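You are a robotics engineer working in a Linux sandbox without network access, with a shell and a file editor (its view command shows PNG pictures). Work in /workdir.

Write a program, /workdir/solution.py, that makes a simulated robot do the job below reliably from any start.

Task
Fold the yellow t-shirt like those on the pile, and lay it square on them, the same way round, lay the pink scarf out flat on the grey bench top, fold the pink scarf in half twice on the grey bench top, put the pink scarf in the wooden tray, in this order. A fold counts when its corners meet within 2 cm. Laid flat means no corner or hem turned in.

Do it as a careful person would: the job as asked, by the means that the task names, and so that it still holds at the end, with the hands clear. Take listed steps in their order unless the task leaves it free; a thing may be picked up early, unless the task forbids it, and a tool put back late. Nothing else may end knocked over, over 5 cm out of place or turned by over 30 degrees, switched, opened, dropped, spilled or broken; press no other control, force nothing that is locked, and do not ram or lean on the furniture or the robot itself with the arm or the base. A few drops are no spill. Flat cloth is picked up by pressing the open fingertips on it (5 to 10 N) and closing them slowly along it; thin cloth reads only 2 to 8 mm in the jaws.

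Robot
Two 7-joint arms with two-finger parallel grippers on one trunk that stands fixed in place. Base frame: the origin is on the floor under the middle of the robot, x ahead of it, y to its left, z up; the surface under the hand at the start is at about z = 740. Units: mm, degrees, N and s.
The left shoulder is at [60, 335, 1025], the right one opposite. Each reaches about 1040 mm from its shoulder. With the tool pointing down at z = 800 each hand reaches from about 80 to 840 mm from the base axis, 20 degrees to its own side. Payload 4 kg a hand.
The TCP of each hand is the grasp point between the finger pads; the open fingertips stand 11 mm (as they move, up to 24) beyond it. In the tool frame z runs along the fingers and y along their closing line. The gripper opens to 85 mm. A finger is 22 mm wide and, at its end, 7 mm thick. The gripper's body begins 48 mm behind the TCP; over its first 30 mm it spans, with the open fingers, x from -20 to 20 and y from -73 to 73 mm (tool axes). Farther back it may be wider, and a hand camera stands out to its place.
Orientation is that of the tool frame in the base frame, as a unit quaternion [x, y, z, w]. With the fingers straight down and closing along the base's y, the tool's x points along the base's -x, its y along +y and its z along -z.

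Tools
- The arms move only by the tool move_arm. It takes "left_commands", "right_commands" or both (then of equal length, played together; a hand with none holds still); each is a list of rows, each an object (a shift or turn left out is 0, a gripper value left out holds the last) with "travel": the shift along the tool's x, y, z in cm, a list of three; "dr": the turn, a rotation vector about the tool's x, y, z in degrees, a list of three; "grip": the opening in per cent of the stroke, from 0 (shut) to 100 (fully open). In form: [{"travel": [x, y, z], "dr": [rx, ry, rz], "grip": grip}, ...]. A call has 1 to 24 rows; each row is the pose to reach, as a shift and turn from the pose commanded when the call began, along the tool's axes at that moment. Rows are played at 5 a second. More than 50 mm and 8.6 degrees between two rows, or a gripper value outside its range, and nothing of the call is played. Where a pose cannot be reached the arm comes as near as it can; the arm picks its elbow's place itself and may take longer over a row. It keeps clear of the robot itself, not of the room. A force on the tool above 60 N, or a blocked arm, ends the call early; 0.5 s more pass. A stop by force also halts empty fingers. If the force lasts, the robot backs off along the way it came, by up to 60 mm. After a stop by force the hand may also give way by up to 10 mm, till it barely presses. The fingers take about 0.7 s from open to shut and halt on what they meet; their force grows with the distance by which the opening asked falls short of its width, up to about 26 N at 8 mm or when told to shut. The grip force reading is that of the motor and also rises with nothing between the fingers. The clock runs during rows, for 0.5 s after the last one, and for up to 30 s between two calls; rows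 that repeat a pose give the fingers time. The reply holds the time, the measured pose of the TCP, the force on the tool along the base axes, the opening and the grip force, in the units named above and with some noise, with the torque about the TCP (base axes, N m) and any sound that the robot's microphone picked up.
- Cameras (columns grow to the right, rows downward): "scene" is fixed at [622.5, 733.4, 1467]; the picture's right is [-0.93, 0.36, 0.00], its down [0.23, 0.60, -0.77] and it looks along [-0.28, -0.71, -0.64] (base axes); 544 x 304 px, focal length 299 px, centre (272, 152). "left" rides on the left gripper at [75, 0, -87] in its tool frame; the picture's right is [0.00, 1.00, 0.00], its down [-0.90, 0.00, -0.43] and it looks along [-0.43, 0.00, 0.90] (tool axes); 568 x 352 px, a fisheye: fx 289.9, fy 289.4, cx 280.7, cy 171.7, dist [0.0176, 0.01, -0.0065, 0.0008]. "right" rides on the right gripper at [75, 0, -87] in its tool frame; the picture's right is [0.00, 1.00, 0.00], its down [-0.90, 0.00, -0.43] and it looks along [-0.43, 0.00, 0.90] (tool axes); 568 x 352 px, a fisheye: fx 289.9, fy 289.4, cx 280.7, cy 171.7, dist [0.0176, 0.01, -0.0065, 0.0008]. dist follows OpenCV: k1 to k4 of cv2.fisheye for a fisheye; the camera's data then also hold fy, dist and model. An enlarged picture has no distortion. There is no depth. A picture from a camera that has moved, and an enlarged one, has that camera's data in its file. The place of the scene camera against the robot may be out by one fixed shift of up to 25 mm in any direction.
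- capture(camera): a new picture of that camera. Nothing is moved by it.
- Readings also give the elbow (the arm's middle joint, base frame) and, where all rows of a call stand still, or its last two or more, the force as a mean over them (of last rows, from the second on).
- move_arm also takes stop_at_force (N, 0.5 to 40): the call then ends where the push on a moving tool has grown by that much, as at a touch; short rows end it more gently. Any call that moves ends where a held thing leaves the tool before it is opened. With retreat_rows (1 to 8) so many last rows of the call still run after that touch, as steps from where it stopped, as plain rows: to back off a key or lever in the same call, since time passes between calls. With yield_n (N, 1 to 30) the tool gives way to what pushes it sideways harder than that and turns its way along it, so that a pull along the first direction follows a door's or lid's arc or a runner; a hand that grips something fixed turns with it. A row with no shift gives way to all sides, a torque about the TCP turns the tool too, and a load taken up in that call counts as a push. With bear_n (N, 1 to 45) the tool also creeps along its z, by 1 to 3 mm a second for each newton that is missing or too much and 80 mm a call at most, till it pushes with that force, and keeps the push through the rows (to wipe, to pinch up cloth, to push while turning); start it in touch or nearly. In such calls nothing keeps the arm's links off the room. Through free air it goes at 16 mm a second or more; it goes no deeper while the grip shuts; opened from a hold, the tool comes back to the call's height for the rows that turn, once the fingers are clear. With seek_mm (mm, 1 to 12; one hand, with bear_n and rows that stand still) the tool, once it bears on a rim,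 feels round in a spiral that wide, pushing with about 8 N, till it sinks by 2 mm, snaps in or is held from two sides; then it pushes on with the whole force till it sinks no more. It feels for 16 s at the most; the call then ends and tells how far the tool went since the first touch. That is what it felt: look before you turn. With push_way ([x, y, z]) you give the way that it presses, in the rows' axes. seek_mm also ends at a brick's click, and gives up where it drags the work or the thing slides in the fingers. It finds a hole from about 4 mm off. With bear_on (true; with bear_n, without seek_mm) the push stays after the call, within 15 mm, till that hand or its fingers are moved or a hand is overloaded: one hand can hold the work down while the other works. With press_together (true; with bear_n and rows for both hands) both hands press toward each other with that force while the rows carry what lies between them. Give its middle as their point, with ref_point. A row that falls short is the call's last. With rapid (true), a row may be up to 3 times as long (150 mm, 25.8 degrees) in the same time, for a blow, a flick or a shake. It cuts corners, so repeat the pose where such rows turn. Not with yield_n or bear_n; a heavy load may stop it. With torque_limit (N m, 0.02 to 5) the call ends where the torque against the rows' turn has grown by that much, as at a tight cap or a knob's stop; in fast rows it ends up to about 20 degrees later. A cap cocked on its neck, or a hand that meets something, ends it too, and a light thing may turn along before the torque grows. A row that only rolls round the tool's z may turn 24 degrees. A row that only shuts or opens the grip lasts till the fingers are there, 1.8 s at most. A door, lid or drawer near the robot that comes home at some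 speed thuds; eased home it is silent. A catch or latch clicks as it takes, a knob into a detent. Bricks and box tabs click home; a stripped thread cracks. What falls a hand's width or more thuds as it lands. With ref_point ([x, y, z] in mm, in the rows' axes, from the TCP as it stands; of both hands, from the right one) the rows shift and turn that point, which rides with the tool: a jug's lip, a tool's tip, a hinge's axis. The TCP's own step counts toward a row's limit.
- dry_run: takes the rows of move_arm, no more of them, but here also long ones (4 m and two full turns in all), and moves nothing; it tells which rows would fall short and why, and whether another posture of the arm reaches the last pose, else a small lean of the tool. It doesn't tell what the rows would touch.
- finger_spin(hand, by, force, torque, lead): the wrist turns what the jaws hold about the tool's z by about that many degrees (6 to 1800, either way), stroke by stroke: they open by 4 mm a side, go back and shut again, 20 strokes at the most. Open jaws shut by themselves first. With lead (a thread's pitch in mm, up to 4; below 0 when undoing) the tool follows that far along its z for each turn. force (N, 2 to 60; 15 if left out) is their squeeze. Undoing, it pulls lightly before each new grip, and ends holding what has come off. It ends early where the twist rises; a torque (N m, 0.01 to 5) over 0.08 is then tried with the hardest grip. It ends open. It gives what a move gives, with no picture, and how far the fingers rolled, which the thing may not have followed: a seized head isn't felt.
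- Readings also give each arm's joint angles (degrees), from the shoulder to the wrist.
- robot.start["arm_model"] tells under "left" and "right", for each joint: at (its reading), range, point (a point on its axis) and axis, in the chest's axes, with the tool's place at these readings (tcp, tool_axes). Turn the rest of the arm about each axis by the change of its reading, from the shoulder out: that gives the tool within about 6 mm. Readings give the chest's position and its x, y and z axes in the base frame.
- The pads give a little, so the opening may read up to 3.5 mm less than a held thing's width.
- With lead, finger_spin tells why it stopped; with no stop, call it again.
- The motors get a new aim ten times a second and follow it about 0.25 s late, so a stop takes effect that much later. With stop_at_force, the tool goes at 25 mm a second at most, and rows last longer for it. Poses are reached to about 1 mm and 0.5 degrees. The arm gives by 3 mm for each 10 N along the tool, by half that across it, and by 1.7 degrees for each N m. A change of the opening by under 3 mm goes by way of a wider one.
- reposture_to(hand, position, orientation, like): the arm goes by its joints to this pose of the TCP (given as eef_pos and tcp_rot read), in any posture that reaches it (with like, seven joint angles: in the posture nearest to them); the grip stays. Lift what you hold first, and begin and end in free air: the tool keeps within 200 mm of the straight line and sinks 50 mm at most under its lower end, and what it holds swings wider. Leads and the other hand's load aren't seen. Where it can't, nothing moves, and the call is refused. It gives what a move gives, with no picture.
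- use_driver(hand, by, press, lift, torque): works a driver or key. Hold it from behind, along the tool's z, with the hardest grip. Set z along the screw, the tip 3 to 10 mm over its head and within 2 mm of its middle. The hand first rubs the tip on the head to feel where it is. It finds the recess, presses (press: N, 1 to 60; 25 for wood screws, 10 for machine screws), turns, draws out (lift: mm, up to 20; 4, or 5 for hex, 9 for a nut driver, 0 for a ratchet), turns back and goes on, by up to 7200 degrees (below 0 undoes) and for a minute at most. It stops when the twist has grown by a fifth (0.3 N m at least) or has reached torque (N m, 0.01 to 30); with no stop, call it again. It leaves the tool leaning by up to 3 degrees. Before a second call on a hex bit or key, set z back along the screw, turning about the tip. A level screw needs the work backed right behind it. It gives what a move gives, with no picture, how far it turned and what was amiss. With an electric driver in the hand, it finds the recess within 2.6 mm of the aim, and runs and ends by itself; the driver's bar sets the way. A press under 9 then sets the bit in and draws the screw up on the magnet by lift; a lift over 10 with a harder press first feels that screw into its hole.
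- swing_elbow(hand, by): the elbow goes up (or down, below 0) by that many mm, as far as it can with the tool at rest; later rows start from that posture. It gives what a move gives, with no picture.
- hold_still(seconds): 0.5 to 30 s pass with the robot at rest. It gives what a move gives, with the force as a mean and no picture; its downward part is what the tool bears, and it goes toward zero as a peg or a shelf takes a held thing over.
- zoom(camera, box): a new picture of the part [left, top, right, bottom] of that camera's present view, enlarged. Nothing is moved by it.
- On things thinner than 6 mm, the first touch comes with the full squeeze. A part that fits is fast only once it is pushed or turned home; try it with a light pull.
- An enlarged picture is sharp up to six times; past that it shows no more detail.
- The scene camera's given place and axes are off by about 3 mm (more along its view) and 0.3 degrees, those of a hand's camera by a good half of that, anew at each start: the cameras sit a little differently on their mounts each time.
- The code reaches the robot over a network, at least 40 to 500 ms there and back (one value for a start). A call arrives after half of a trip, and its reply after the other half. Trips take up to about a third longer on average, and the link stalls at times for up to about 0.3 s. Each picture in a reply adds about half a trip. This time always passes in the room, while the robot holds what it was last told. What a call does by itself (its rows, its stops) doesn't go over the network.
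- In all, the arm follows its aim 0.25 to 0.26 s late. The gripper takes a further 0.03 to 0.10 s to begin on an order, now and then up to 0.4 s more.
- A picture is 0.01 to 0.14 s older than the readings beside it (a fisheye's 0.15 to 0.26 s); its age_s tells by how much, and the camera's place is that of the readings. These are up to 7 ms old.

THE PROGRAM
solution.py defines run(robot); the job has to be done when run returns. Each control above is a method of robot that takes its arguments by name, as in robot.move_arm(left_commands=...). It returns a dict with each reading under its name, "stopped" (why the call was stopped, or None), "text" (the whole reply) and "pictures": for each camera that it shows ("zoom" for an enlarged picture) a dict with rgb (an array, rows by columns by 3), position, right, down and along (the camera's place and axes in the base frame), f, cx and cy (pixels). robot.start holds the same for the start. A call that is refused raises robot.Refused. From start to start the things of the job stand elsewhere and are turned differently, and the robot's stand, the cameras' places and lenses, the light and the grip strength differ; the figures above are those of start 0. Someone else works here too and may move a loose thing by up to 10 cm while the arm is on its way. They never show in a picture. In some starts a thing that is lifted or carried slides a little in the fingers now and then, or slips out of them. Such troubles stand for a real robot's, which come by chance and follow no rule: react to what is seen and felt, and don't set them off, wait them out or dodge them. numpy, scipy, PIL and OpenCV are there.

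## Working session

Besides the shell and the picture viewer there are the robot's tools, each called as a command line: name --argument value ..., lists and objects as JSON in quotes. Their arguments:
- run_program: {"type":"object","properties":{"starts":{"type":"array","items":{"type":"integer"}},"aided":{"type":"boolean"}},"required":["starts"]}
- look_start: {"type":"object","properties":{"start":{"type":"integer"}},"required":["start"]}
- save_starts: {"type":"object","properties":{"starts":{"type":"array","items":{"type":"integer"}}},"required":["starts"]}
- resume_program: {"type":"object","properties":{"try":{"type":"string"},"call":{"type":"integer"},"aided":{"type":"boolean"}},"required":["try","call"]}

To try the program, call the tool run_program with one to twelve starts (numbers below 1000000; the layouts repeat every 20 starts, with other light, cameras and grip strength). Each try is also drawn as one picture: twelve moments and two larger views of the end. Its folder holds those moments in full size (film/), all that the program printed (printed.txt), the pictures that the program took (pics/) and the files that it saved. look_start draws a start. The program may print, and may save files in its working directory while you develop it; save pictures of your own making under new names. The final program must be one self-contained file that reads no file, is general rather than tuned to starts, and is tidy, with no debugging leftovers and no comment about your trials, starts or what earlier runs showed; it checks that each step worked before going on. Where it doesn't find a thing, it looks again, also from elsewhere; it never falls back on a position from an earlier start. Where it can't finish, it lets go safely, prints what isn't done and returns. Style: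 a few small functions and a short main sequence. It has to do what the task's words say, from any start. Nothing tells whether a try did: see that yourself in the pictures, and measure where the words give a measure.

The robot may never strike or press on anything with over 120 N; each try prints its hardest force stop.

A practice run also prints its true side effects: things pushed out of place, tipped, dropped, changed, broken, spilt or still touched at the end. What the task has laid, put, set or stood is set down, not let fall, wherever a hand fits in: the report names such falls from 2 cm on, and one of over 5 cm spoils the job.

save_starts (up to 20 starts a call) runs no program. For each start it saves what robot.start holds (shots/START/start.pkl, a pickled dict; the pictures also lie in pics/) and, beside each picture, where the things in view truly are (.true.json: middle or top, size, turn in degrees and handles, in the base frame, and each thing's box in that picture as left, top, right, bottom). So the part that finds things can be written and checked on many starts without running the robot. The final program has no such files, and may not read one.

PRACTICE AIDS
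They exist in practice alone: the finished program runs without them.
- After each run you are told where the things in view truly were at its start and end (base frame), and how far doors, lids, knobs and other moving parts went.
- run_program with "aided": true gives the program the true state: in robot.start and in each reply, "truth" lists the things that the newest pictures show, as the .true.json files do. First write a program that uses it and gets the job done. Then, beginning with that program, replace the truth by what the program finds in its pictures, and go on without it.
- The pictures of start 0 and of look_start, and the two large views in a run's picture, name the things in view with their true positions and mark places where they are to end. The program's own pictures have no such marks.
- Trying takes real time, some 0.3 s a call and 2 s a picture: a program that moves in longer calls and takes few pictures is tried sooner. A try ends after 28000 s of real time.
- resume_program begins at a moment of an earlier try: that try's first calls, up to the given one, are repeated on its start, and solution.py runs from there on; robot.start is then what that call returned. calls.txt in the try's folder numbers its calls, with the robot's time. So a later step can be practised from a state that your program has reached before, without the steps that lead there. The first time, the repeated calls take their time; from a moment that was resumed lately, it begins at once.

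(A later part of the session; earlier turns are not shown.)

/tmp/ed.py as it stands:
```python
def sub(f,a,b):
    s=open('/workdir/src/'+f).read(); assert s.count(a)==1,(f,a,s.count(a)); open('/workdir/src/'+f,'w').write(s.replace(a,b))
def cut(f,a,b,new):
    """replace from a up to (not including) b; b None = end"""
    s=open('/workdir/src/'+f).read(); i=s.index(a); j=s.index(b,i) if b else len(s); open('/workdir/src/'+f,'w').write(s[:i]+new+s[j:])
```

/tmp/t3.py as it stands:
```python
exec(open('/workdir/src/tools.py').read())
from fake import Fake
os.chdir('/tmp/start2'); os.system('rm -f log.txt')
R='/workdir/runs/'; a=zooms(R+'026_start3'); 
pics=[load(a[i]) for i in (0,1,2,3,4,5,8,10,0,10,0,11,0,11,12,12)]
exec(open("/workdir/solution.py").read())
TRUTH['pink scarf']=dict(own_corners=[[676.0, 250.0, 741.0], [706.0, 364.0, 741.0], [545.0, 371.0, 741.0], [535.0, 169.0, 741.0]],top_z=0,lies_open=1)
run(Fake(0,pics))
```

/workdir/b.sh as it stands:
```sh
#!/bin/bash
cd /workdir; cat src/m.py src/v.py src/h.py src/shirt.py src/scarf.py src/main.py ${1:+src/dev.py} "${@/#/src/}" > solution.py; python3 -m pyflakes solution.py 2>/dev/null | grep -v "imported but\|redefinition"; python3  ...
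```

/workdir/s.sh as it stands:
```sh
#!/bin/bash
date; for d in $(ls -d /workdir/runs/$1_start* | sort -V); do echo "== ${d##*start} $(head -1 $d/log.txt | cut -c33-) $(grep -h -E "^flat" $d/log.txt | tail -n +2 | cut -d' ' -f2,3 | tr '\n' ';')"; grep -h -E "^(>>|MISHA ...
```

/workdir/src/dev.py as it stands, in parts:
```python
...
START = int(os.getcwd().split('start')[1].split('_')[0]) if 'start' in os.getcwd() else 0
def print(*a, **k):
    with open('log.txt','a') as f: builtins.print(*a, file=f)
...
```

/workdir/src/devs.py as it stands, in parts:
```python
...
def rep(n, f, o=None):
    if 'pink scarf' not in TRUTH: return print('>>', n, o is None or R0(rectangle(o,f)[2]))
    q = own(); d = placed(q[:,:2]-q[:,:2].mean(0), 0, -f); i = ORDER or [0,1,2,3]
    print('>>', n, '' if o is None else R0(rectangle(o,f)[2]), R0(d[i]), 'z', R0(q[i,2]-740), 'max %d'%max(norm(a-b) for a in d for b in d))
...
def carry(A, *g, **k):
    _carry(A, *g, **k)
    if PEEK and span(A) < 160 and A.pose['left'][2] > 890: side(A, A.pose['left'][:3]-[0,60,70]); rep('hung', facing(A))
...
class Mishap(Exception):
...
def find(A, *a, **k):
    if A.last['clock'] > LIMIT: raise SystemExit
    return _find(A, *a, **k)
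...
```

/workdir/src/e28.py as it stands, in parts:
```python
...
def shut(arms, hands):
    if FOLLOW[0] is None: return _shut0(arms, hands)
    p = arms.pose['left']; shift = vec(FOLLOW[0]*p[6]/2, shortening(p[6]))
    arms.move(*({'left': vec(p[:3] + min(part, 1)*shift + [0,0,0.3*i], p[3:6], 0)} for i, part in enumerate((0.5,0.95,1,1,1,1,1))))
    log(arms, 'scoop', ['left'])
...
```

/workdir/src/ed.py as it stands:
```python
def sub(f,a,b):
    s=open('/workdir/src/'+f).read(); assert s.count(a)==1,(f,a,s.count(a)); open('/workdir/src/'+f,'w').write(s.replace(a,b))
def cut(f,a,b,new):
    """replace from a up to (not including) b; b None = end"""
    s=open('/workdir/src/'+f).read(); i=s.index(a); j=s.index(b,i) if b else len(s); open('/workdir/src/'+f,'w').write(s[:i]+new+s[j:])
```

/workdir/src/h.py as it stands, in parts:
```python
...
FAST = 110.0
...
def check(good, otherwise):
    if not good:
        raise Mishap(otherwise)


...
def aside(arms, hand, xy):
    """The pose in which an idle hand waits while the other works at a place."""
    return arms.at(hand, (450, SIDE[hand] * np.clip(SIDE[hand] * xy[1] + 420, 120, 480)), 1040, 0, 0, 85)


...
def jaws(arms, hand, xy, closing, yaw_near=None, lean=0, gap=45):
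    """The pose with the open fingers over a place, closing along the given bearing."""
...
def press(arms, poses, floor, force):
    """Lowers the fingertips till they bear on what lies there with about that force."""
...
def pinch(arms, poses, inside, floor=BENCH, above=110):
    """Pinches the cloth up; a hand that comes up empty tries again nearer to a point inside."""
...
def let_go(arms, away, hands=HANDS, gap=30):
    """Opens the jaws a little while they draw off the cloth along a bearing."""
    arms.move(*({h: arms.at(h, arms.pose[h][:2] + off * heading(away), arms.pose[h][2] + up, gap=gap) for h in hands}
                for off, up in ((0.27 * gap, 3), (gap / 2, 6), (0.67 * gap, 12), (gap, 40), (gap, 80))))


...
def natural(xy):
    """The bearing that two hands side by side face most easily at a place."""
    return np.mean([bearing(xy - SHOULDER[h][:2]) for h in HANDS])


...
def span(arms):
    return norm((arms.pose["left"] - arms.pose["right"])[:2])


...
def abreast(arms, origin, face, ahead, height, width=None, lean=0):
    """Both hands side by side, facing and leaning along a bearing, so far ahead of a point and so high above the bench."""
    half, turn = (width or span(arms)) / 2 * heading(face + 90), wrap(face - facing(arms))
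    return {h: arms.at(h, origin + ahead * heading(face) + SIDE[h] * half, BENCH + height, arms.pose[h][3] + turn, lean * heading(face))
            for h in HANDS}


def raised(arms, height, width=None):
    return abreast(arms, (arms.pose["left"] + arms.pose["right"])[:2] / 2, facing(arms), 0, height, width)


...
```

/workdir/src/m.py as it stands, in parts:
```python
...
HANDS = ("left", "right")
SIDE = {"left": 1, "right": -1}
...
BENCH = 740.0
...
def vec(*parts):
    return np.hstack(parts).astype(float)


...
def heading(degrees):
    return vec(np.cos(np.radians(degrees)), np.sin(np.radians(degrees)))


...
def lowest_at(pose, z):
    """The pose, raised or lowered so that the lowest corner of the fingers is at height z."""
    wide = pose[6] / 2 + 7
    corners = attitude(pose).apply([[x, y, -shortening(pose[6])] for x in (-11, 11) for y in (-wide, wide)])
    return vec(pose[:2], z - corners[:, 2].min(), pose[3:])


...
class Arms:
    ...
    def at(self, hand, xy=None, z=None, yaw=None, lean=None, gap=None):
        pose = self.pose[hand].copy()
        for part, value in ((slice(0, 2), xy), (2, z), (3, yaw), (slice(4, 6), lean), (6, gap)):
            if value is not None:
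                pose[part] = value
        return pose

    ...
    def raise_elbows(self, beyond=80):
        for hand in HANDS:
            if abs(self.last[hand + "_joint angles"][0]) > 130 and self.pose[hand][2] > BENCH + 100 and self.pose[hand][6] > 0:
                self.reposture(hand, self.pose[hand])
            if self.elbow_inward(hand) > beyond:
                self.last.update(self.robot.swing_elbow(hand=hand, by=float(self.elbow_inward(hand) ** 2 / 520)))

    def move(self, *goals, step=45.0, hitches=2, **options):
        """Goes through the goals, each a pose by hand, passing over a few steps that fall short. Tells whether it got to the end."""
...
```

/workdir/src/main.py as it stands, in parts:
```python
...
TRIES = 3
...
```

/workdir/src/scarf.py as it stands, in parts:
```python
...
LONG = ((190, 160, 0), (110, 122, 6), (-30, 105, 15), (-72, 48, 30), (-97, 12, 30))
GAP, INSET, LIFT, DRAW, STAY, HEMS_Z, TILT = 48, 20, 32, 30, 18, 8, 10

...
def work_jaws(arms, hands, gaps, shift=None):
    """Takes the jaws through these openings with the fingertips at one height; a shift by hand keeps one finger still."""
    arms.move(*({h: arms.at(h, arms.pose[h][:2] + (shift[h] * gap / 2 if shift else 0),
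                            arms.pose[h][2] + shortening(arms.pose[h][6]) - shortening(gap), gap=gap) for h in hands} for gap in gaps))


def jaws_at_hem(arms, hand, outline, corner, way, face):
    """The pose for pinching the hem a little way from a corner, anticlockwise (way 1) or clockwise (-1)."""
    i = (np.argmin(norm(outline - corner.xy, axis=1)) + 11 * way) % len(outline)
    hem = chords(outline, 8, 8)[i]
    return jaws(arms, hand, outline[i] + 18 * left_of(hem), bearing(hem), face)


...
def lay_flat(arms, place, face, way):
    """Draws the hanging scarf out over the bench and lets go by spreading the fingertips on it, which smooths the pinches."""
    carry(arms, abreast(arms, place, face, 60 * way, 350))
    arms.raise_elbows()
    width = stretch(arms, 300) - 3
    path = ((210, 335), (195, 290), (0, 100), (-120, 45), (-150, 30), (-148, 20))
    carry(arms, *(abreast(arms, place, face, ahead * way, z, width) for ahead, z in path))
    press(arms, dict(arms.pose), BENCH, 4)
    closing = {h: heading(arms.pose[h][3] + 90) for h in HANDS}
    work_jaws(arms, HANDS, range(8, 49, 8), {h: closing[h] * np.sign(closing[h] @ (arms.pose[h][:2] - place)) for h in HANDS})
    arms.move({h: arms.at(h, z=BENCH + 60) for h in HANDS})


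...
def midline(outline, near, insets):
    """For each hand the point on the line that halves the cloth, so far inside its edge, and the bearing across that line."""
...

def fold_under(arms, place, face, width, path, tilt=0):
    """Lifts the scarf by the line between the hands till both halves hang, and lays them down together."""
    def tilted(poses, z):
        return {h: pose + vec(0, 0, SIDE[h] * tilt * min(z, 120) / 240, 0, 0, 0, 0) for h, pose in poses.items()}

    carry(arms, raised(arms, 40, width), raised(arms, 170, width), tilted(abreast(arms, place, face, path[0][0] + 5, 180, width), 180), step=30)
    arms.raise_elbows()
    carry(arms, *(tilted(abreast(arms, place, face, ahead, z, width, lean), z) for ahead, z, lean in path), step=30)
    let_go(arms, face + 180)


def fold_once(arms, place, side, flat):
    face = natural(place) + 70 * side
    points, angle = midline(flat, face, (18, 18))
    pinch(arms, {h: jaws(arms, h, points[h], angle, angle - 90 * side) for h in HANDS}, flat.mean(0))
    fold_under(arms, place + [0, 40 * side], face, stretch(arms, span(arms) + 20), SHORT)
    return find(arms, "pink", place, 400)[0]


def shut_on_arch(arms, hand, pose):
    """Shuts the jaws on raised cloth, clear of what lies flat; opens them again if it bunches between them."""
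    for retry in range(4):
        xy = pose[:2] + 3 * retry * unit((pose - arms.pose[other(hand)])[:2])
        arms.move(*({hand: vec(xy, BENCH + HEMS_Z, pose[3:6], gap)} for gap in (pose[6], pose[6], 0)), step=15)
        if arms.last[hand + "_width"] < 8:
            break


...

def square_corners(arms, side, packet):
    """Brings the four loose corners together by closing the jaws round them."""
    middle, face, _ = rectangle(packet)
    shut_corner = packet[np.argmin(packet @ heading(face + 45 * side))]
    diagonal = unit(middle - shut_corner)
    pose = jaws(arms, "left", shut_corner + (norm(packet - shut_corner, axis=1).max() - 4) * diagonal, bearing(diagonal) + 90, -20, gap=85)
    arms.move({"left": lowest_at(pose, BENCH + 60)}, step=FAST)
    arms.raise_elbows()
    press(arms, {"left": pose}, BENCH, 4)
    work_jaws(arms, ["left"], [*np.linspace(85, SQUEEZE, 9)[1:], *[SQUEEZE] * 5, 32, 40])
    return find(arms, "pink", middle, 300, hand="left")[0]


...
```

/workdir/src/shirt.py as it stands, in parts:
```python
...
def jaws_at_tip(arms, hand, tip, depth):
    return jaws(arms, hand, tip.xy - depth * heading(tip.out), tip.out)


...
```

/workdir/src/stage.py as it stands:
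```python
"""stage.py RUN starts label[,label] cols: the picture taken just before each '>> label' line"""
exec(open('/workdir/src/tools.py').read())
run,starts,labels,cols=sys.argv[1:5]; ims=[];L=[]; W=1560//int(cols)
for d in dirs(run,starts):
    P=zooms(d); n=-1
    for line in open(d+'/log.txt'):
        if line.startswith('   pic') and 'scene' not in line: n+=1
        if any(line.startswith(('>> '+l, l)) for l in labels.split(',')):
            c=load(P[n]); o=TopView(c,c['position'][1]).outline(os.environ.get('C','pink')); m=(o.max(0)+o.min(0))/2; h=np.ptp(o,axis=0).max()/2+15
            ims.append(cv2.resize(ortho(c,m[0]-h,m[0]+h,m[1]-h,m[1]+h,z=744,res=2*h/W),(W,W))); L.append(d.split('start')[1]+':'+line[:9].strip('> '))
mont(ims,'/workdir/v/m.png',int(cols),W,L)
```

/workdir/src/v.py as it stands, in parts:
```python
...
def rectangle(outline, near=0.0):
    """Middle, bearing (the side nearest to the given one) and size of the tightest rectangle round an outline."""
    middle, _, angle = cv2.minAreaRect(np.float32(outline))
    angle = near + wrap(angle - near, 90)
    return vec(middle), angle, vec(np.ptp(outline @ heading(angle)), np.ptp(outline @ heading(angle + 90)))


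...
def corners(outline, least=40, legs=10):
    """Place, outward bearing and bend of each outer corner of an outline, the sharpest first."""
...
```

```bash
cd /workdir; ./s.sh 033
```

```text
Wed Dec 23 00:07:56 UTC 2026
== 108  {'scoop': 0, 'rel': 0, 'tilt': 10} 0.77 [2,9,52,4];0.92 [1,1,27,0];0.92 [1,4,4,26];0.61 [16,1,68,54];
MISHAP the cloth slipped out of the fingers
== 109  {'scoop': 1, 'rel': 0, 'tilt': 10} 0.72 [8,8,50,5];0.73 [50,3,3,4];0.91 [15,7,5,4];0.65 [52,51,2,4];0.92 [7,5,2,7];
>> fold1 [171,342] [[4,167],[0,167],[0,-166],[-4,-168]] z [2,2,1,3] max 334
  arch F[-2, 1, 1] w3.3
>> fold2 [172,174] [[-12,5],[2,-1],[4,0],[6,-5]] z [1,1,1,5] max 20
>> square [171,172] [[-9,3],[1,1],[3,1],[4,-4]] z [1,1,1,5] max 14
>> beside  [[-9,3],[1,1],[4,1],[4,-4]] z [1,1,1,5] max 14
>> lifted  [[-9,4],[2,0],[4,0],[4,-5]] z [1,1,1,5] max 16
>> tray [173,174] [[-3,5],[1,1],[3,-1],[-1,-4]] z [7,7,8,12] max 9
off [2,-11] -11
== 110  {'scoop': 0, 'rel': 1, 'tilt': 10} 0.70 [9,7,53,8];0.94 [8,2,2,6];
>> fold1 [170,337] [[2,165],[-1,167],[1,-167],[-2,-165]] z [1,1,2,10] max 333
  arch F[-1, 0, 0] w2.9
>> fold2 [172,170] [[-9,3],[0,1],[5,1],[5,-4]] z [1,3,5,11] max 15
>> square [170,170] [[-5,-1],[0,0],[2,2],[2,0]] z [1,3,5,13] max 7
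>> beside  [[-4,1],[1,0],[2,1],[1,-2]] z [1,3,5,13] max 6
>> lifted  [[-4,2],[1,2],[3,0],[0,-4]] z [1,3,5,14] max 7
>> tray [174,174] [[-1,3],[2,0],[4,-3],[-6,-1]] z [7,10,12,20] max 10
off [-8,-10] -10
== 111  {'scoop': 1, 'rel': 1, 'tilt': 10} 0.95 [8,8,3,7];
>> fold1 [170,339] [[0,166],[0,166],[-1,-167],[2,-164]] z [5,1,1,1] max 333
  arch F[0, 0, -1] w2.1
>> fold2 [204,190] [[-29,18],[-12,9],[35,-24],[6,-3]] z [1,1,1,1] max 76
>> square [202,190] [[-28,18],[-12,9],[34,-24],[6,-3]] z [1,1,1,1] max 74
MISHAP the corners do not meet after the second fold
== 112  {'scoop': 0, 'rel': 0, 'tilt': 10} 0.82 [6,6,48,6];0.95 [6,2,1,4];
>> fold1 [171,339] [[0,166],[-2,168],[3,-167],[-2,-167]] z [1,1,1,12] max 335
  arch F[0, 0, -1] w4.0
>> fold2 [174,171] [[-8,3],[2,1],[2,3],[4,-6]] z [1,3,4,14] max 15
>> square [173,170] [[-6,0],[1,0],[2,2],[2,-2]] z [1,3,4,11] max 8
>> beside  [[-6,2],[2,-1],[2,1],[3,-3]] z [1,3,4,11] max 9
>> lifted  [[-6,2],[1,0],[2,2],[2,-3]] z [1,3,4,11] max 9
>> tray [174,172] [[-1,3],[0,0],[2,0],[-1,-2]] z [7,9,10,17] max 5
off [2,-5] -8
== 113  {'scoop': 1, 'rel': 0, 'tilt': 10} 0.74 [11,6,52,5];0.72 [15,3,6,49];0.86 [22,5,11,6];0.63 [6,2,64,75];0.92 [8,3,8,10];
>> fold1 [170,339] [[-2,168],[4,166],[-8,-170],[5,-164]] z [1,1,5,3] max 337
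  arch F[1, 0, 0] w1.9
>> fold2 [210,245] [[-28,76],[-28,-110],[44,-15],[13,50]] z [5,1,21,1] max 186
>> square [209,236] [[-30,80],[-32,-105],[40,-11],[23,37]] z [4,1,23,1] max 185
MISHAP the corners do not meet after the second fold
== 114  {'scoop': 0, 'rel': 1, 'tilt': 0} 0.80 [8,3,52,5];0.95 [6,3,2,3];
>> fold1 [171,340] [[7,166],[0,169],[-2,-167],[-4,-167]] z [1,1,1,9] max 336
  arch F[0, 0, 0] w3.8
>> fold2 [173,172] [[-8,2],[1,-1],[4,1],[2,-1]] z [1,3,4,14] max 12
>> square [172,173] [[-2,-1],[0,0],[0,1],[3,0]] z [1,3,4,6] max 5
>> beside  [[-4,0],[-1,0],[1,1],[3,-1]] z [1,3,4,6] max 7
>> lifted  [[-2,2],[1,2],[3,1],[-1,-5]] z [1,3,4,8] max 8
>> tray [175,171] [[0,3],[2,2],[2,0],[-4,-5]] z [7,9,10,18] max 8
off [-9,-7] -11
   ! 79 stopped in row 3 (left hand): the held thing left the tool; the commanded pose is now the measured one
== 115  {'scoop': 1, 'rel': 1, 'tilt': 0} 0.71 [6,7,53,6];0.96 [8,3,1,4];
>> fold1 [170,342] [[3,163],[-1,168],[0,-165],[-2,-166]] z [1,1,1,3] max 333
  arch F[0, 0, 1] w1.9
>> fold2 [208,264] [[-40,67],[18,17],[46,-152],[-24,68]] z [1,1,1,4] max 235
>> square [209,261] [[-42,70],[25,8],[44,-149],[-26,71]] z [1,1,1,4] max 235
MISHAP the corners do not meet after the second fold
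== 116  {'scoop': 0, 'rel': 0, 'tilt': 0} 0.73 [8,6,52,5];0.87 [15,4,8,6];0.89 [18,6,6,6];0.62 [5,5,60,72];0.91 [2,8,1,11];
>> fold1 [170,343] [[2,170],[2,163],[-5,-171],[2,-162]] z [1,1,1,1] max 341
  arch F[-1, 0, 0] w3.2
>> fold2 [178,172] [[-5,0],[6,-3],[9,-1],[-9,3]] z [2,2,4,4] max 18
>> square [178,173] [[-2,0],[4,-2],[6,-3],[-8,4]] z [2,2,11,4] max 16
>> beside  [[-2,1],[4,-2],[6,-3],[-8,4]] z [2,2,11,4] max 16
>> lifted  [[-2,2],[4,-2],[6,-4],[-8,4]] z [2,2,10,4] max 15
>> tray [177,174] [[-2,3],[3,-2],[4,-4],[-5,2]] z [8,9,14,12] max 10
off [-4,-6] -13
   ! 133 stopped in row 2 (left hand): the held thing left the tool; the commanded pose is now the measured on
== 117  {'scoop': 1, 'rel': 0, 'tilt': 0} 0.69 [9,10,52,7];0.95 [8,4,4,3];
>> fold1 [170,339] [[1,164],[-4,169],[1,-166],[2,-167]] z [2,1,1,3] max 336
  arch F[-1, 0, 0] w1.7
MISHAP the cloth slipped out of the fingers
== 118  {'scoop': 0, 'rel': 1, 'tilt': 0} 0.68 [8,11,52,8];0.95 [8,4,6,7];
>> fold1 [170,338] [[6,165],[5,169],[-4,-166],[-7,-168]] z [2,1,1,3] max 336
  arch F[0, 0, 0] w4.2
>> fold2 [173,171] [[-10,2],[1,0],[3,2],[5,-2]] z [1,2,3,6] max 15
>> square [171,171] [[-6,-1],[0,0],[2,1],[4,0]] z [1,2,4,5] max 11
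>> beside  [[-7,0],[1,0],[2,2],[5,-1]] z [1,2,3,4] max 12
>> lifted  [[-5,1],[2,0],[4,1],[0,-2]] z [1,3,4,5] max 9
>> tray [179,174] [[0,0],[6,-4],[6,-6],[-12,9]] z [7,10,12,12] max 24
off [0,-11] -18
== 119  {'scoop': 1, 'rel': 1, 'tilt': 0} 0.86 [12,9,15,7];0.96 [7,5,4,3];
>> fold1 [170,342] [[3,163],[-3,168],[-1,-165],[2,-166]] z [1,2,1,3] max 334
  arch F[0, 0, -1] w3.5
>> fold2 [173,172] [[-13,2],[4,-1],[5,-2],[3,1]] z [1,1,4,7] max 18
>> square [171,172] [[-7,0],[2,0],[3,1],[1,0]] z [1,1,3,15] max 10
>> beside  [[-7,1],[2,-1],[3,0],[2,1]] z [1,1,4,13] max 10
>> lifted  [[-6,1],[5,-1],[7,-1],[-6,1]] z [1,1,4,9] max 12
>> tray [179,171] [[-1,5],[6,0],[8,-2],[-14,-4]] z [7,7,10,20] max 22
off [4,-3] -7
```

```bash
cd /workdir; for s in 109 110 111 112 113 114 115 116 117 118 119; do echo "== $s"; grep -v "truth\|pic" runs/033_start$s/log.txt | sed -n '/>> fold1/,/>> fold2/p' | grep -E "^(shut|carry|work)" | head -4 | sed -E 's/ el-?[0-9]+ q-?[0-9]+//g' | cut -c1-150; done
```

```text
== 109
shut      782/204.6 | r [503, -186, 742, -123, 0, 0] e2 F[0, 0, 3] w3.3
carry     809/207.4 | r [485, -213, 760, -123, 0, 0] e4 F[1, 0, 1] w3.3
work_jaws_shut 827/209.8 | l [562, -100, 747, 56, 0, 0] e1 F[-1, 0, 1] w3.6 | r [485, -213, 760, -123, 0, 0] e4 F[-2, 1, 1] w3.3
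carry     873/214.0 | l [770, -53, 924, 90, 19, -10] e2 F[1, 0, 0] w3.6 | r [768, -179, 915, -90, 7, 1] e2 F[0, 0, 0] w3.3
== 110
shut      435/124.3 | r [509, -192, 742, -123, 0, 0] e3 F[-1, 1, 4] w2.9
carry     457/127.1 | r [493, -218, 757, -123, 0, 0] e3 F[-1, 1, 0] w2.9
work_jaws_shut 474/129.5 | l [561, -108, 749, 58, 0, 0] e2 F[-1, 0, 0] w4.2 | r [493, -218, 757, -123, 0, 0] e3 F[-1, 0, 0] w2.9
carry     516/133.5 | l [770, -52, 928, 90, 19, -10] e3 F[1, -2, -1] w4.2 | r [771, -180, 917, -90, 8, 2] e2 F[0, 2, 0] w2.9
== 111
shut      314/99.3 | r [510, -190, 742, -123, 0, 0] e3 F[0, 0, 7] w2.1
carry     341/102.3 | r [492, -213, 759, -123, 0, 0] e1 F[0, -1, 0] w2.1
work_jaws_shut 363/104.9 | l [563, -104, 748, 56, 0, 0] e2 F[0, -2, 2] w2.8 | r [492, -213, 759, -123, 0, 0] e1 F[0, 0, -1] w2.1
carry     403/109.1 | l [772, -51, 921, 90, 19, -11] e5 F[0, -2, -1] w2.8 | r [769, -180, 915, -90, 8, 2] e1 F[0, 2, 1] w2.1
== 112
shut      433/127.7 | r [503, -194, 742, -123, 0, 0] e2 F[1, 0, 2] w3.7
carry     468/130.7 | r [485, -220, 758, -123, 0, 0] e2 F[0, 0, 0] w4.0
work_jaws_shut 494/133.3 | l [556, -108, 747, 57, 0, 0] e2 F[-1, 0, 0] w4.1 | r [485, -220, 758, -123, 0, 0] e2 F[0, 0, -1] w4.0
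carry     546/137.7 | l [770, -57, 924, 89, 19, -11] e1 F[0, -2, 0] w4.1 | r [769, -186, 913, -91, 8, 2] e2 F[0, 0, 1] w3.6
== 113
shut      846/241.2 | r [504, -183, 742, -123, 0, 0] e3 F[0, 1, 2] w1.9
carry     867/244.3 | r [487, -210, 759, -123, 0, 0] e2 F[-1, 0, 0] w1.9
work_jaws_shut 929/253.9 | l [563, -91, 748, 57, 0, 0] e2 F[1, 0, 0] w10.0 | r [487, -210, 759, -123, 0, 0] e2 F[1, 0, 0] w1.9
carry     961/258.9 | l [768, -45, 924, 90, 19, -10] e3 F[0, -1, -1] w10.7 | r [766, -182, 919, -90, 8, 1] e6 F[0, 0, 0] w1.9
== 114
shut      446/144.0 | r [503, -194, 742, -124, 0, 0] e2 F[0, 0, 0] w3.8
carry     483/147.3 | r [486, -219, 759, -124, 0, 0] e1 F[0, 0, -1] w3.8
work_jaws_shut 521/150.3 | l [558, -111, 747, 56, 0, 0] e2 F[1, 0, 0] w3.5 | r [486, -219, 759, -124, 0, 0] e1 F[0, 0, 0] w3.8
carry     577/154.7 | l [767, -54, 918, 90, 19, -11] e4 F[0, -2, -1] w3.5 | r [770, -182, 921, -90, 7, 2] e1 F[0, 3, -1] w3.8
== 115
shut      432/123.5 | r [506, -185, 742, -123, 0, 0] e2 F[0, 1, 3] w2.4
carry     454/126.3 | r [489, -210, 758, -123, 0, 0] e2 F[0, 0, 0] w1.9
work_jaws_shut 511/134.9 | l [565, -93, 749, 57, 0, 0] e2 F[1, 1, 1] w10.0 | r [489, -210, 758, -123, 0, 0] e2 F[0, 0, 1] w1.9
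carry     544/138.9 | l [768, -48, 922, 90, 19, -11] e3 F[0, 0, 0] w9.6 | r [773, -187, 920, -90, 8, 2] e3 F[1, 0, 0] w1.9
== 116
shut      849/227.9 | r [518, -91, 742, -114, 0, 0] e2 F[0, 0, 3] w3.2
carry     875/231.0 | r [504, -119, 758, -114, 0, 0] e0 F[0, 0, 0] w3.2
work_jaws_shut 897/233.5 | l [562, 0, 749, 66, 0, 0] e3 F[0, 0, 3] w3.2 | r [504, -119, 758, -114, 0, 0] e0 F[-1, 0, 0] w3.2
carry     937/237.5 | l [769, 53, 919, 90, 14, -6] e2 F[0, -2, 0] w3.2 | r [769, -78, 920, -90, 12, 5] e1 F[0, 3, 0] w3.2
== 117
shut      415/128.8 | r [505, -191, 742, -122, 0, 0] e3 F[0, 0, 4] w4.4
carry     437/131.8 | r [487, -217, 760, -122, 0, 0] e3 F[0, 0, 0] w1.7
work_jaws_shut 454/134.4 | l [558, -107, 748, 58, 0, 0] e1 F[0, 1, 0] w0.2 | r [487, -217, 760, -122, 0, 0] e2 F[-1, 0, 0] w1.7
carry     495/139.2 | l [767, -55, 919, 90, 19, -10] e3 F[-1, 0, 0] w0.2 | r [770, -183, 923, -90, 8, 2] e3 F[1, 0, 0] w1.7
== 118
shut      436/136.0 | r [508, -195, 742, -124, 0, 0] e2 F[0, 0, 5] w4.2
carry     470/139.2 | r [489, -221, 758, -125, 0, 0] e1 F[0, 0, 1] w4.2
work_jaws_shut 502/141.8 | l [560, -112, 746, 56, -1, 1] e3 F[0, 0, 0] w3.9 | r [489, -221, 758, -125, 0, 0] e1 F[0, 0, 0] w4.2
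carry     559/146.0 | l [770, -53, 917, 89, 19, -10] e4 F[0, -1, 0] w3.9 | r [771, -180, 920, -90, 8, 2] e2 F[0, 0, 0] w3.9
== 119
shut      439/144.7 | r [519, -91, 742, -114, 0, 0] e5 F[0, 0, 4] w3.8
carry     464/147.8 | r [504, -119, 760, -114, 0, 0] e2 F[1, 0, 0] w3.5
work_jaws_shut 485/150.7 | l [560, -1, 749, 65, 0, 0] e1 F[0, 0, 0] w3.1 | r [504, -119, 760, -114, 0, 0] e2 F[0, 0, -1] w3.5
carry     529/154.8 | l [769, 46, 920, 90, 14, -5] e1 F[0, 1, -1] w3.1 | r [771, -81, 920, -89, 12, 4] e2 F[0, 1, -1] w3.5
```

```bash
cd /workdir; python3 src/stage.py 033 109,110,111,112,113,114,115,116,117,118,119 fold1 4
```

```text
(no output)
```

View /workdir/v/m.png

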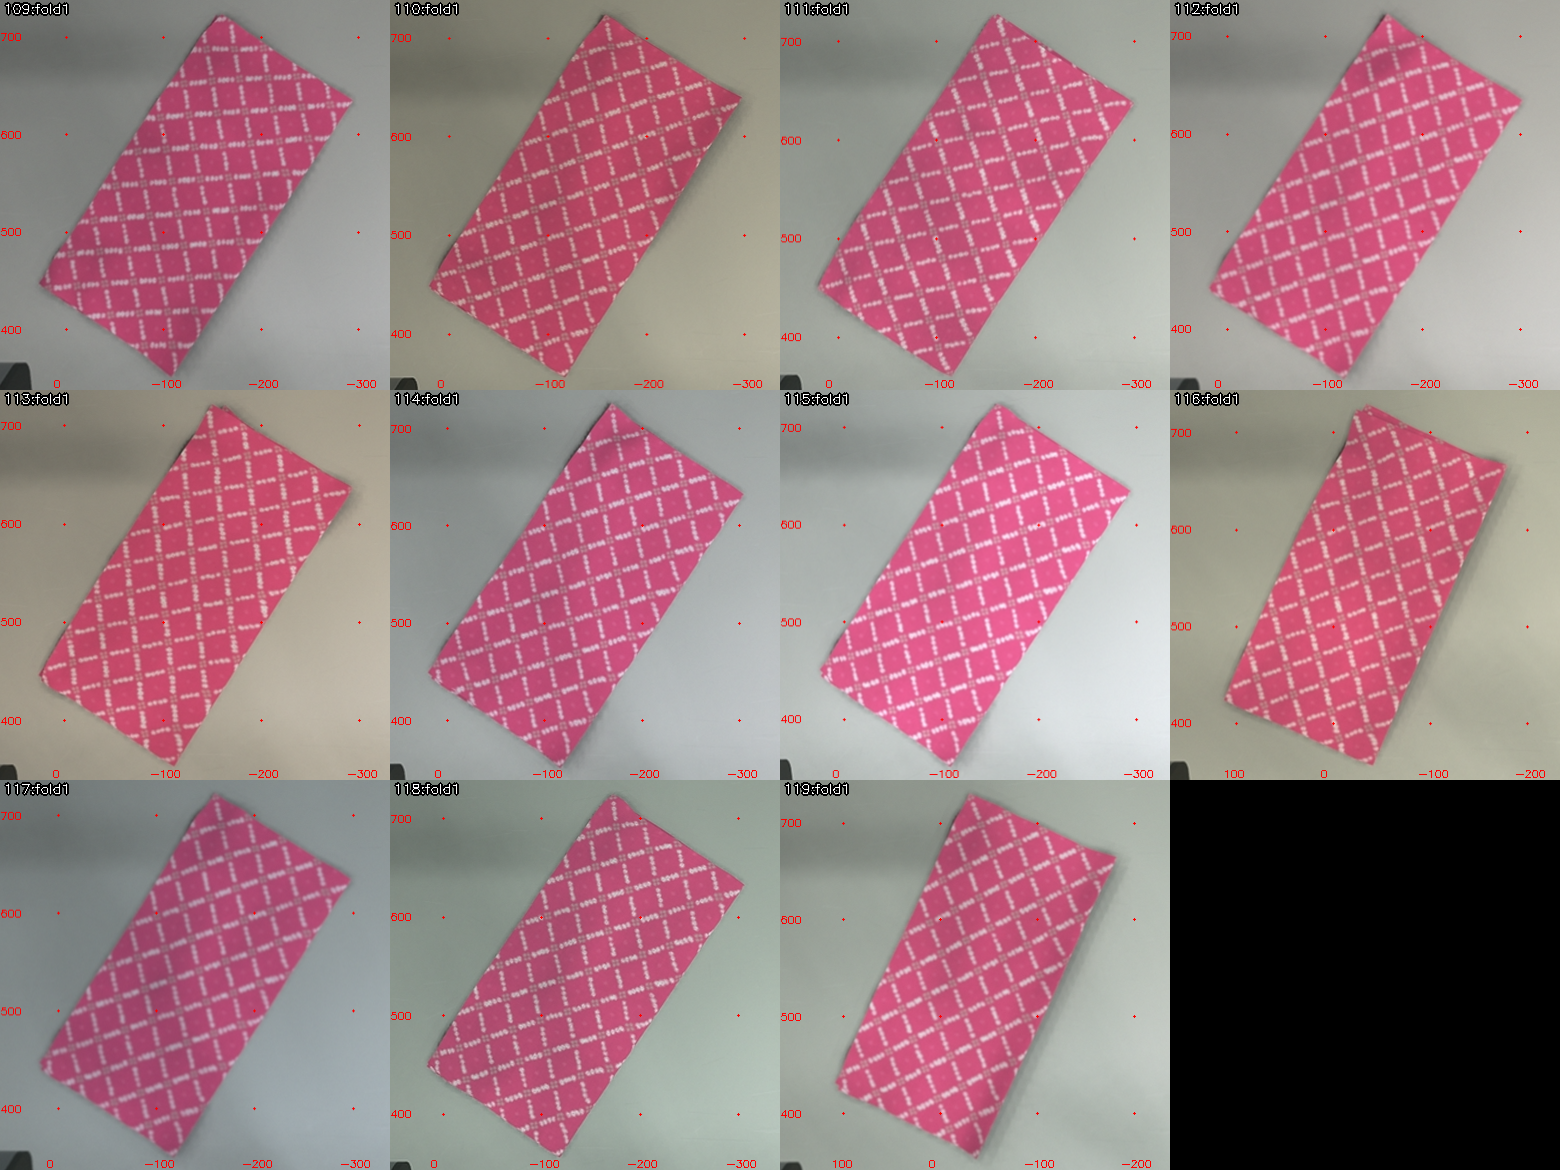

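```bash
cd /workdir; python3 src/stage.py 033 108,109,113,116 flat 6; grep -v "truth\|pic" runs/033_start108/log.txt | tail -12 | cut -c1-170
```

```text
carry     499/143.4 | l [636, 241, 760, 27, 0, 0] e1 F[0, 0, 0] w2.5 el-36 q-43 | r [737, 26, 763, 27, 9, 5] e3 F[0, 0, 0] w2.4 el-2 q0
fit 0.61 [627,105] 119
flat 0.61 [16,1,68,54] 0.8
shut      563/159.7 | l [448, 125, 742, 19, 0, 0] e3 F[0, 0, 5] w3.0 el-44 q-61 | r [555, -72, 741, 26, 0, 0] e3 F[0, 0, 2] w2.0 el-6 q-2
pinch     574/161.6 | l [447, 125, 803, 19, 0, 0] e3 F[1, -1, 0] w3.3 el-47 q-59 | r [556, -73, 803, 26, 0, 0] e3 F[-1, 1, -1] w2.0 el-7 q-2
carry     587/163.8 | l [557, 198, 1090, 16, 0, 0] e1 F[0, -1, 0] w3.3 el-34 q-36 | r [652, -8, 1092, 23, 12, 7] e4 F[0, 2, -1] w2.0 el-3 q-6
stretch   594/164.9 | l [556, 202, 1089, 16, 0, 0] e0 F[1, 0, 1] w0.4 el-35 q-36 | r [655, -12, 1093, 23, 13, 6] e0 F[0, 0, 0] w2.0 el-4 q-5
MISHAP the cloth slipped out of the fingers
carry     629/170.0 | l [367, 110, 762, 16, 0, 0] e3 F[0, 0, 0] w0.4 el-35 q-65 | r [468, -96, 761, 24, 0, 0] e3 F[0, 0, 1] w2.0 el-5 q-7
Not done: lay the scarf flat and fold it twice; put the folded scarf in the tray (the cloth slipped out of the fingers).
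let_go    716/183.3 | l [452, 471, 1044, 0, 0, 0] e5 F[0, 0, 1] w60.8 el-2 q20 | r [733, 71, 834, 0, 12, 8] e2 F[-1, 0, 0] w60.0 el-2 q-30
Tue Dec 22 23:58:32 2026
```

View /workdir/v/m.png

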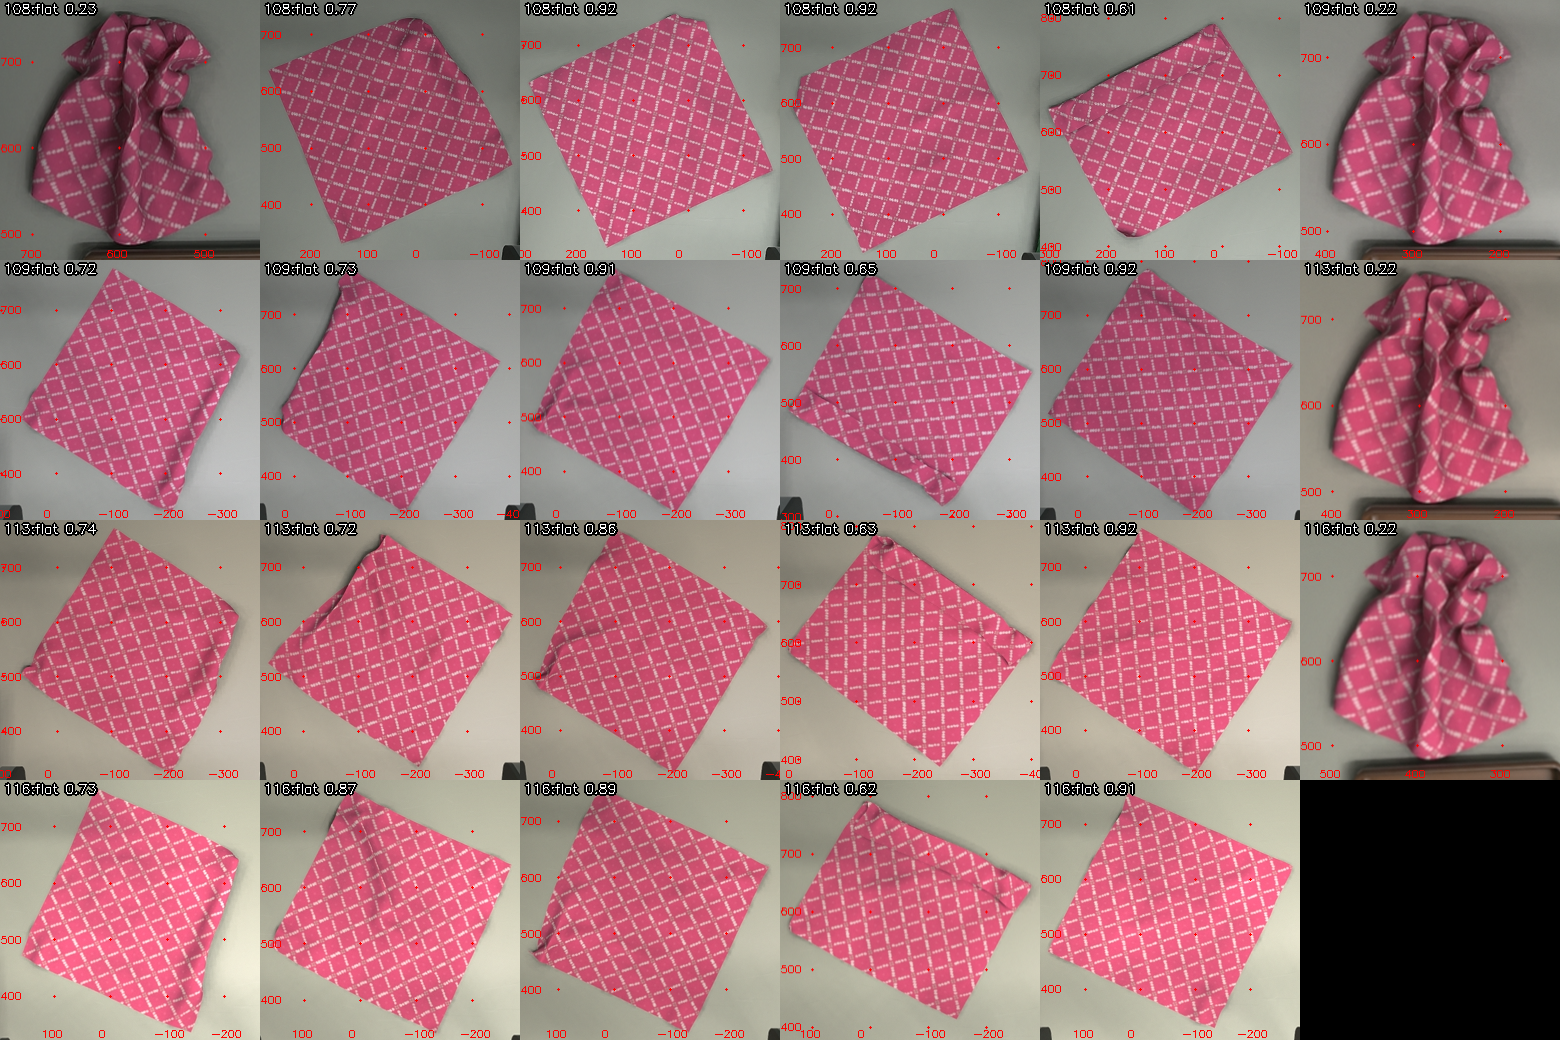

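```bash
cd /workdir; python3 - <<'E'
exec(open('src/ed.py').read())
cut('scarf.py','def shut_on_arch','def square_corners','''def holds_two_layers(arms, hand):
    return 2.6 < arms.last[hand + "_width"] < 8


def raise_arch(arms, side, half, gap):
    """One hand pinches the crease and draws it away, which arches both layers; gives the other hand's pose astride the arch."""
    points, angle = midline(half, natural(half.mean(0)) - 20 * side, (18, INSET)[::side])
    at_hems, at_crease = HANDS[::side]
    away = -side * heading(angle + 90)
    crease = jaws(arms, at_crease, points[at_crease], angle, angle + 90 * SIDE[at_crease], gap=gap)
    waiting, astride = (jaws(arms, at_hems, points[at_hems] + by * away, angle, angle + 90 * SIDE[at_hems], gap=70) for by in (-30, 30))
    arms.move({at_crease: lowest_at(crease, BENCH + 110), at_hems: lowest_at(waiting, BENCH + 110)}, step=FAST)
    arms.raise_elbows()
    check(arms.move({at_crease: lowest_at(crease, BENCH + 40), at_hems: lowest_at(waiting, BENCH + 65)}), "the scarf is out of reach")
    press(arms, {at_crease: crease}, BENCH, PRESS)
    shut(arms, [at_crease])
    if holds_two_layers(arms, at_crease):
        arms.move(*({at_crease: arms.at(at_crease, crease[:2] + by * away, BENCH + z)} for by, z in ((0, 32), (30, 32), (30, 18))),
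                  {at_hems: lowest_at(astride, BENCH + 55)}, step=15)
    return astride


def shut_on_arch(arms, hand, pose):
    """Shuts the jaws on the arch, clear of what lies flat; again and lower if they do not hold both layers smoothly."""
    for height in (8, 5, 3, 2):
        arms.move(*({hand: vec(pose[:2], BENCH + height, pose[3:6], gap)} for gap in (pose[6], pose[6], 0)), step=15)
        if holds_two_layers(arms, hand):
            break


def fold_again(arms, place, side, half):
    at_hems, at_crease = HANDS[::side]
    for gap in range(GAP, 86, 8):
        astride = raise_arch(arms, side, half, gap)
        if holds_two_layers(arms, at_crease):
            shut_on_arch(arms, at_hems, astride)
            fold_under(arms, place, 0, span(arms) - 2, LONG)
            return find(arms, "pink", place, 300, hand="left")[0]
        unpinch(arms, [at_crease], gap - 8)
        half, _ = find(arms, "pink", half.mean(0), 400)
    raise Mishap("the two layers of the scarf cannot be pinched up together")


''')
sub('scarf.py','GAP, INSET, LIFT, DRAW, STAY, HEMS_Z, TILT = 48, 20, 32, 30, 18, 8, 10','GAP, INSET, PRESS = 56, 14, 7')
cut('scarf.py','def fold_under','def fold_once','''def fold_under(arms, place, face, width, path):
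    """Lifts the scarf by the line between the hands till both halves hang, and lays them down together."""
    carry(arms, raised(arms, 40, width), raised(arms, 170, width), abreast(arms, place, face, path[0][0] + 5, 180, width), step=30)
    arms.raise_elbows()
    carry(arms, *(abreast(arms, place, face, ahead, z, width, lean) for ahead, z, lean in path), step=30)
    let_go(arms, face + 180)


''')
sub('scarf.py','''def jaws_at_hem(''','''def unpinch(arms, hands, gap, shift=None):
    """Lets go by spreading the fingertips on the cloth, which smooths the pinch out."""
    press(arms, {h: arms.pose[h] for h in hands}, BENCH, 4)
    work_jaws(arms, hands, np.linspace(0, gap, 7)[1:], shift)
    arms.move({h: arms.at(h, z=BENCH + 60) for h in hands})


def jaws_at_hem(''')
sub('scarf.py','''    press(arms, dict(arms.pose), BENCH, 4)
    closing = {h: heading(arms.pose[h][3] + 90) for h in HANDS}
    work_jaws(arms, HANDS, range(8, 49, 8), {h: closing[h] * np.sign(closing[h] @ (arms.pose[h][:2] - place)) for h in HANDS})
    arms.move({h: arms.at(h, z=BENCH + 60) for h in HANDS})
''','''    closing = {h: heading(arms.pose[h][3] + 90) for h in HANDS}
    unpinch(arms, HANDS, 48, {h: closing[h] * np.sign(closing[h] @ (arms.pose[h][:2] - place)) for h in HANDS})
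''')
sub('scarf.py','"""Draws the hanging scarf out over the bench and lets go by spreading the fingertips on it, which smooths the pinches."""','"""Stretches the hem between the hands and draws the hanging scarf out over the bench."""')
E
cat > src/e29.py <<'E'
K = START % 12
def shirt_to_pile(*a): pass
GAP, INSET = ((48,12),(60,20),(60,13))[K%3]; FORCE = [K>=9]
VARIANT = (GAP, INSET, FORCE[0]); TRIES = 1
_h2 = holds_two_layers
def holds_two_layers(A, h):
    print('>> w', h, A.last[h+'_width']); return _h2(A, h) and not FORCE[0]
_un = unpinch
def unpinch(A, hands, *a):
    if len(hands) == 1: FORCE[0] = False; print('>> undo')
    _un(A, hands, *a)
_ra = raise_arch
def raise_arch(A, s, half, gap):
    if gap > GAP: rep('again', rectangle(half, natural(half.mean(0))+70*s)[1], half)
    return _ra(A, s, half, gap)
def draw_out(A, hand, place):
    path = ((-170,510),(-160,450),(60,190),(210,70),(250,12))
    carry(A, {hand: A.at(hand, z=BENCH+330)}, *({hand: A.at(hand, (590, place[1]+SIDE[hand]*y), BENCH+z, 0, 0)} for y, z in path))
    let_go(A, 90*SIDE[hand], [hand])
def scarf_to_tray(A, s, xy, tray):
    place = vec(590, tray[1]-400)
    o, _ = find(A, 'pink', xy, 400)
    tip = max(corners(o), key=lambda c: (c.xy-o.mean(0))@heading(45*s+90*(K%4==3)))
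    A.move({'left': aside(A,'left',place+[0,100])}, step=FAST)
    pinch(A, {'right': jaws(A,'right',tip.xy-42*heading(tip.out),tip.out+90,gap=(32,38)[K%2])}, o.mean(0)); print('>> first', A.last['right_width'])
    draw_out(A, 'right', place)
    o, _ = find(A, 'pink', place, 460); rep('strip', 0, o)
    tip = max(corners(o), key=lambda c: c.xy[1])
    A.move({'right': aside(A,'right',place-[0,100])}, step=FAST)
    pinch(A, {'left': jaws_at_tip(A,'left',tip,22)}, o.mean(0)); print('>> second', A.last['left_width'])
    draw_out(A, 'left', place)
    o, _ = find(A, 'pink', place, 460); rep('kite', 0, o)
E
./b.sh devs.py e29.py; timeout 300 python3 /tmp/t3.py; grep ">>\|MIS" /tmp/start2/log.txt | cut -c1-100
sed -i 's/|off|work_jaws_shut)/|off)/' s.sh
```

```text
>> fold1 [172,340] [[-144,3],[-144,3],[-144,3],[-144,3]] z [1,1,1,1] max 259
>> w right 3.0
>> w right 3.0
>> w left 3.0
>> fold2 [198,173] [[-81,-120],[-81,-120],[-81,-120],[-81,-120]] z [1,1,1,1] max 259
>> square [175,171] [[-81,-120],[-81,-120],[-81,-120],[-81,-120]] z [1,1,1,1] max 259
>> first 3.0
>> strip [172,178] [[-81,-120],[-81,-120],[-81,-120],[-81,-120]] z [1,1,1,1] max 259
>> second 3.0
>> kite [172,178] [[-81,-120],[-81,-120],[-81,-120],[-81,-120]] z [1,1,1,1] max 259
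```

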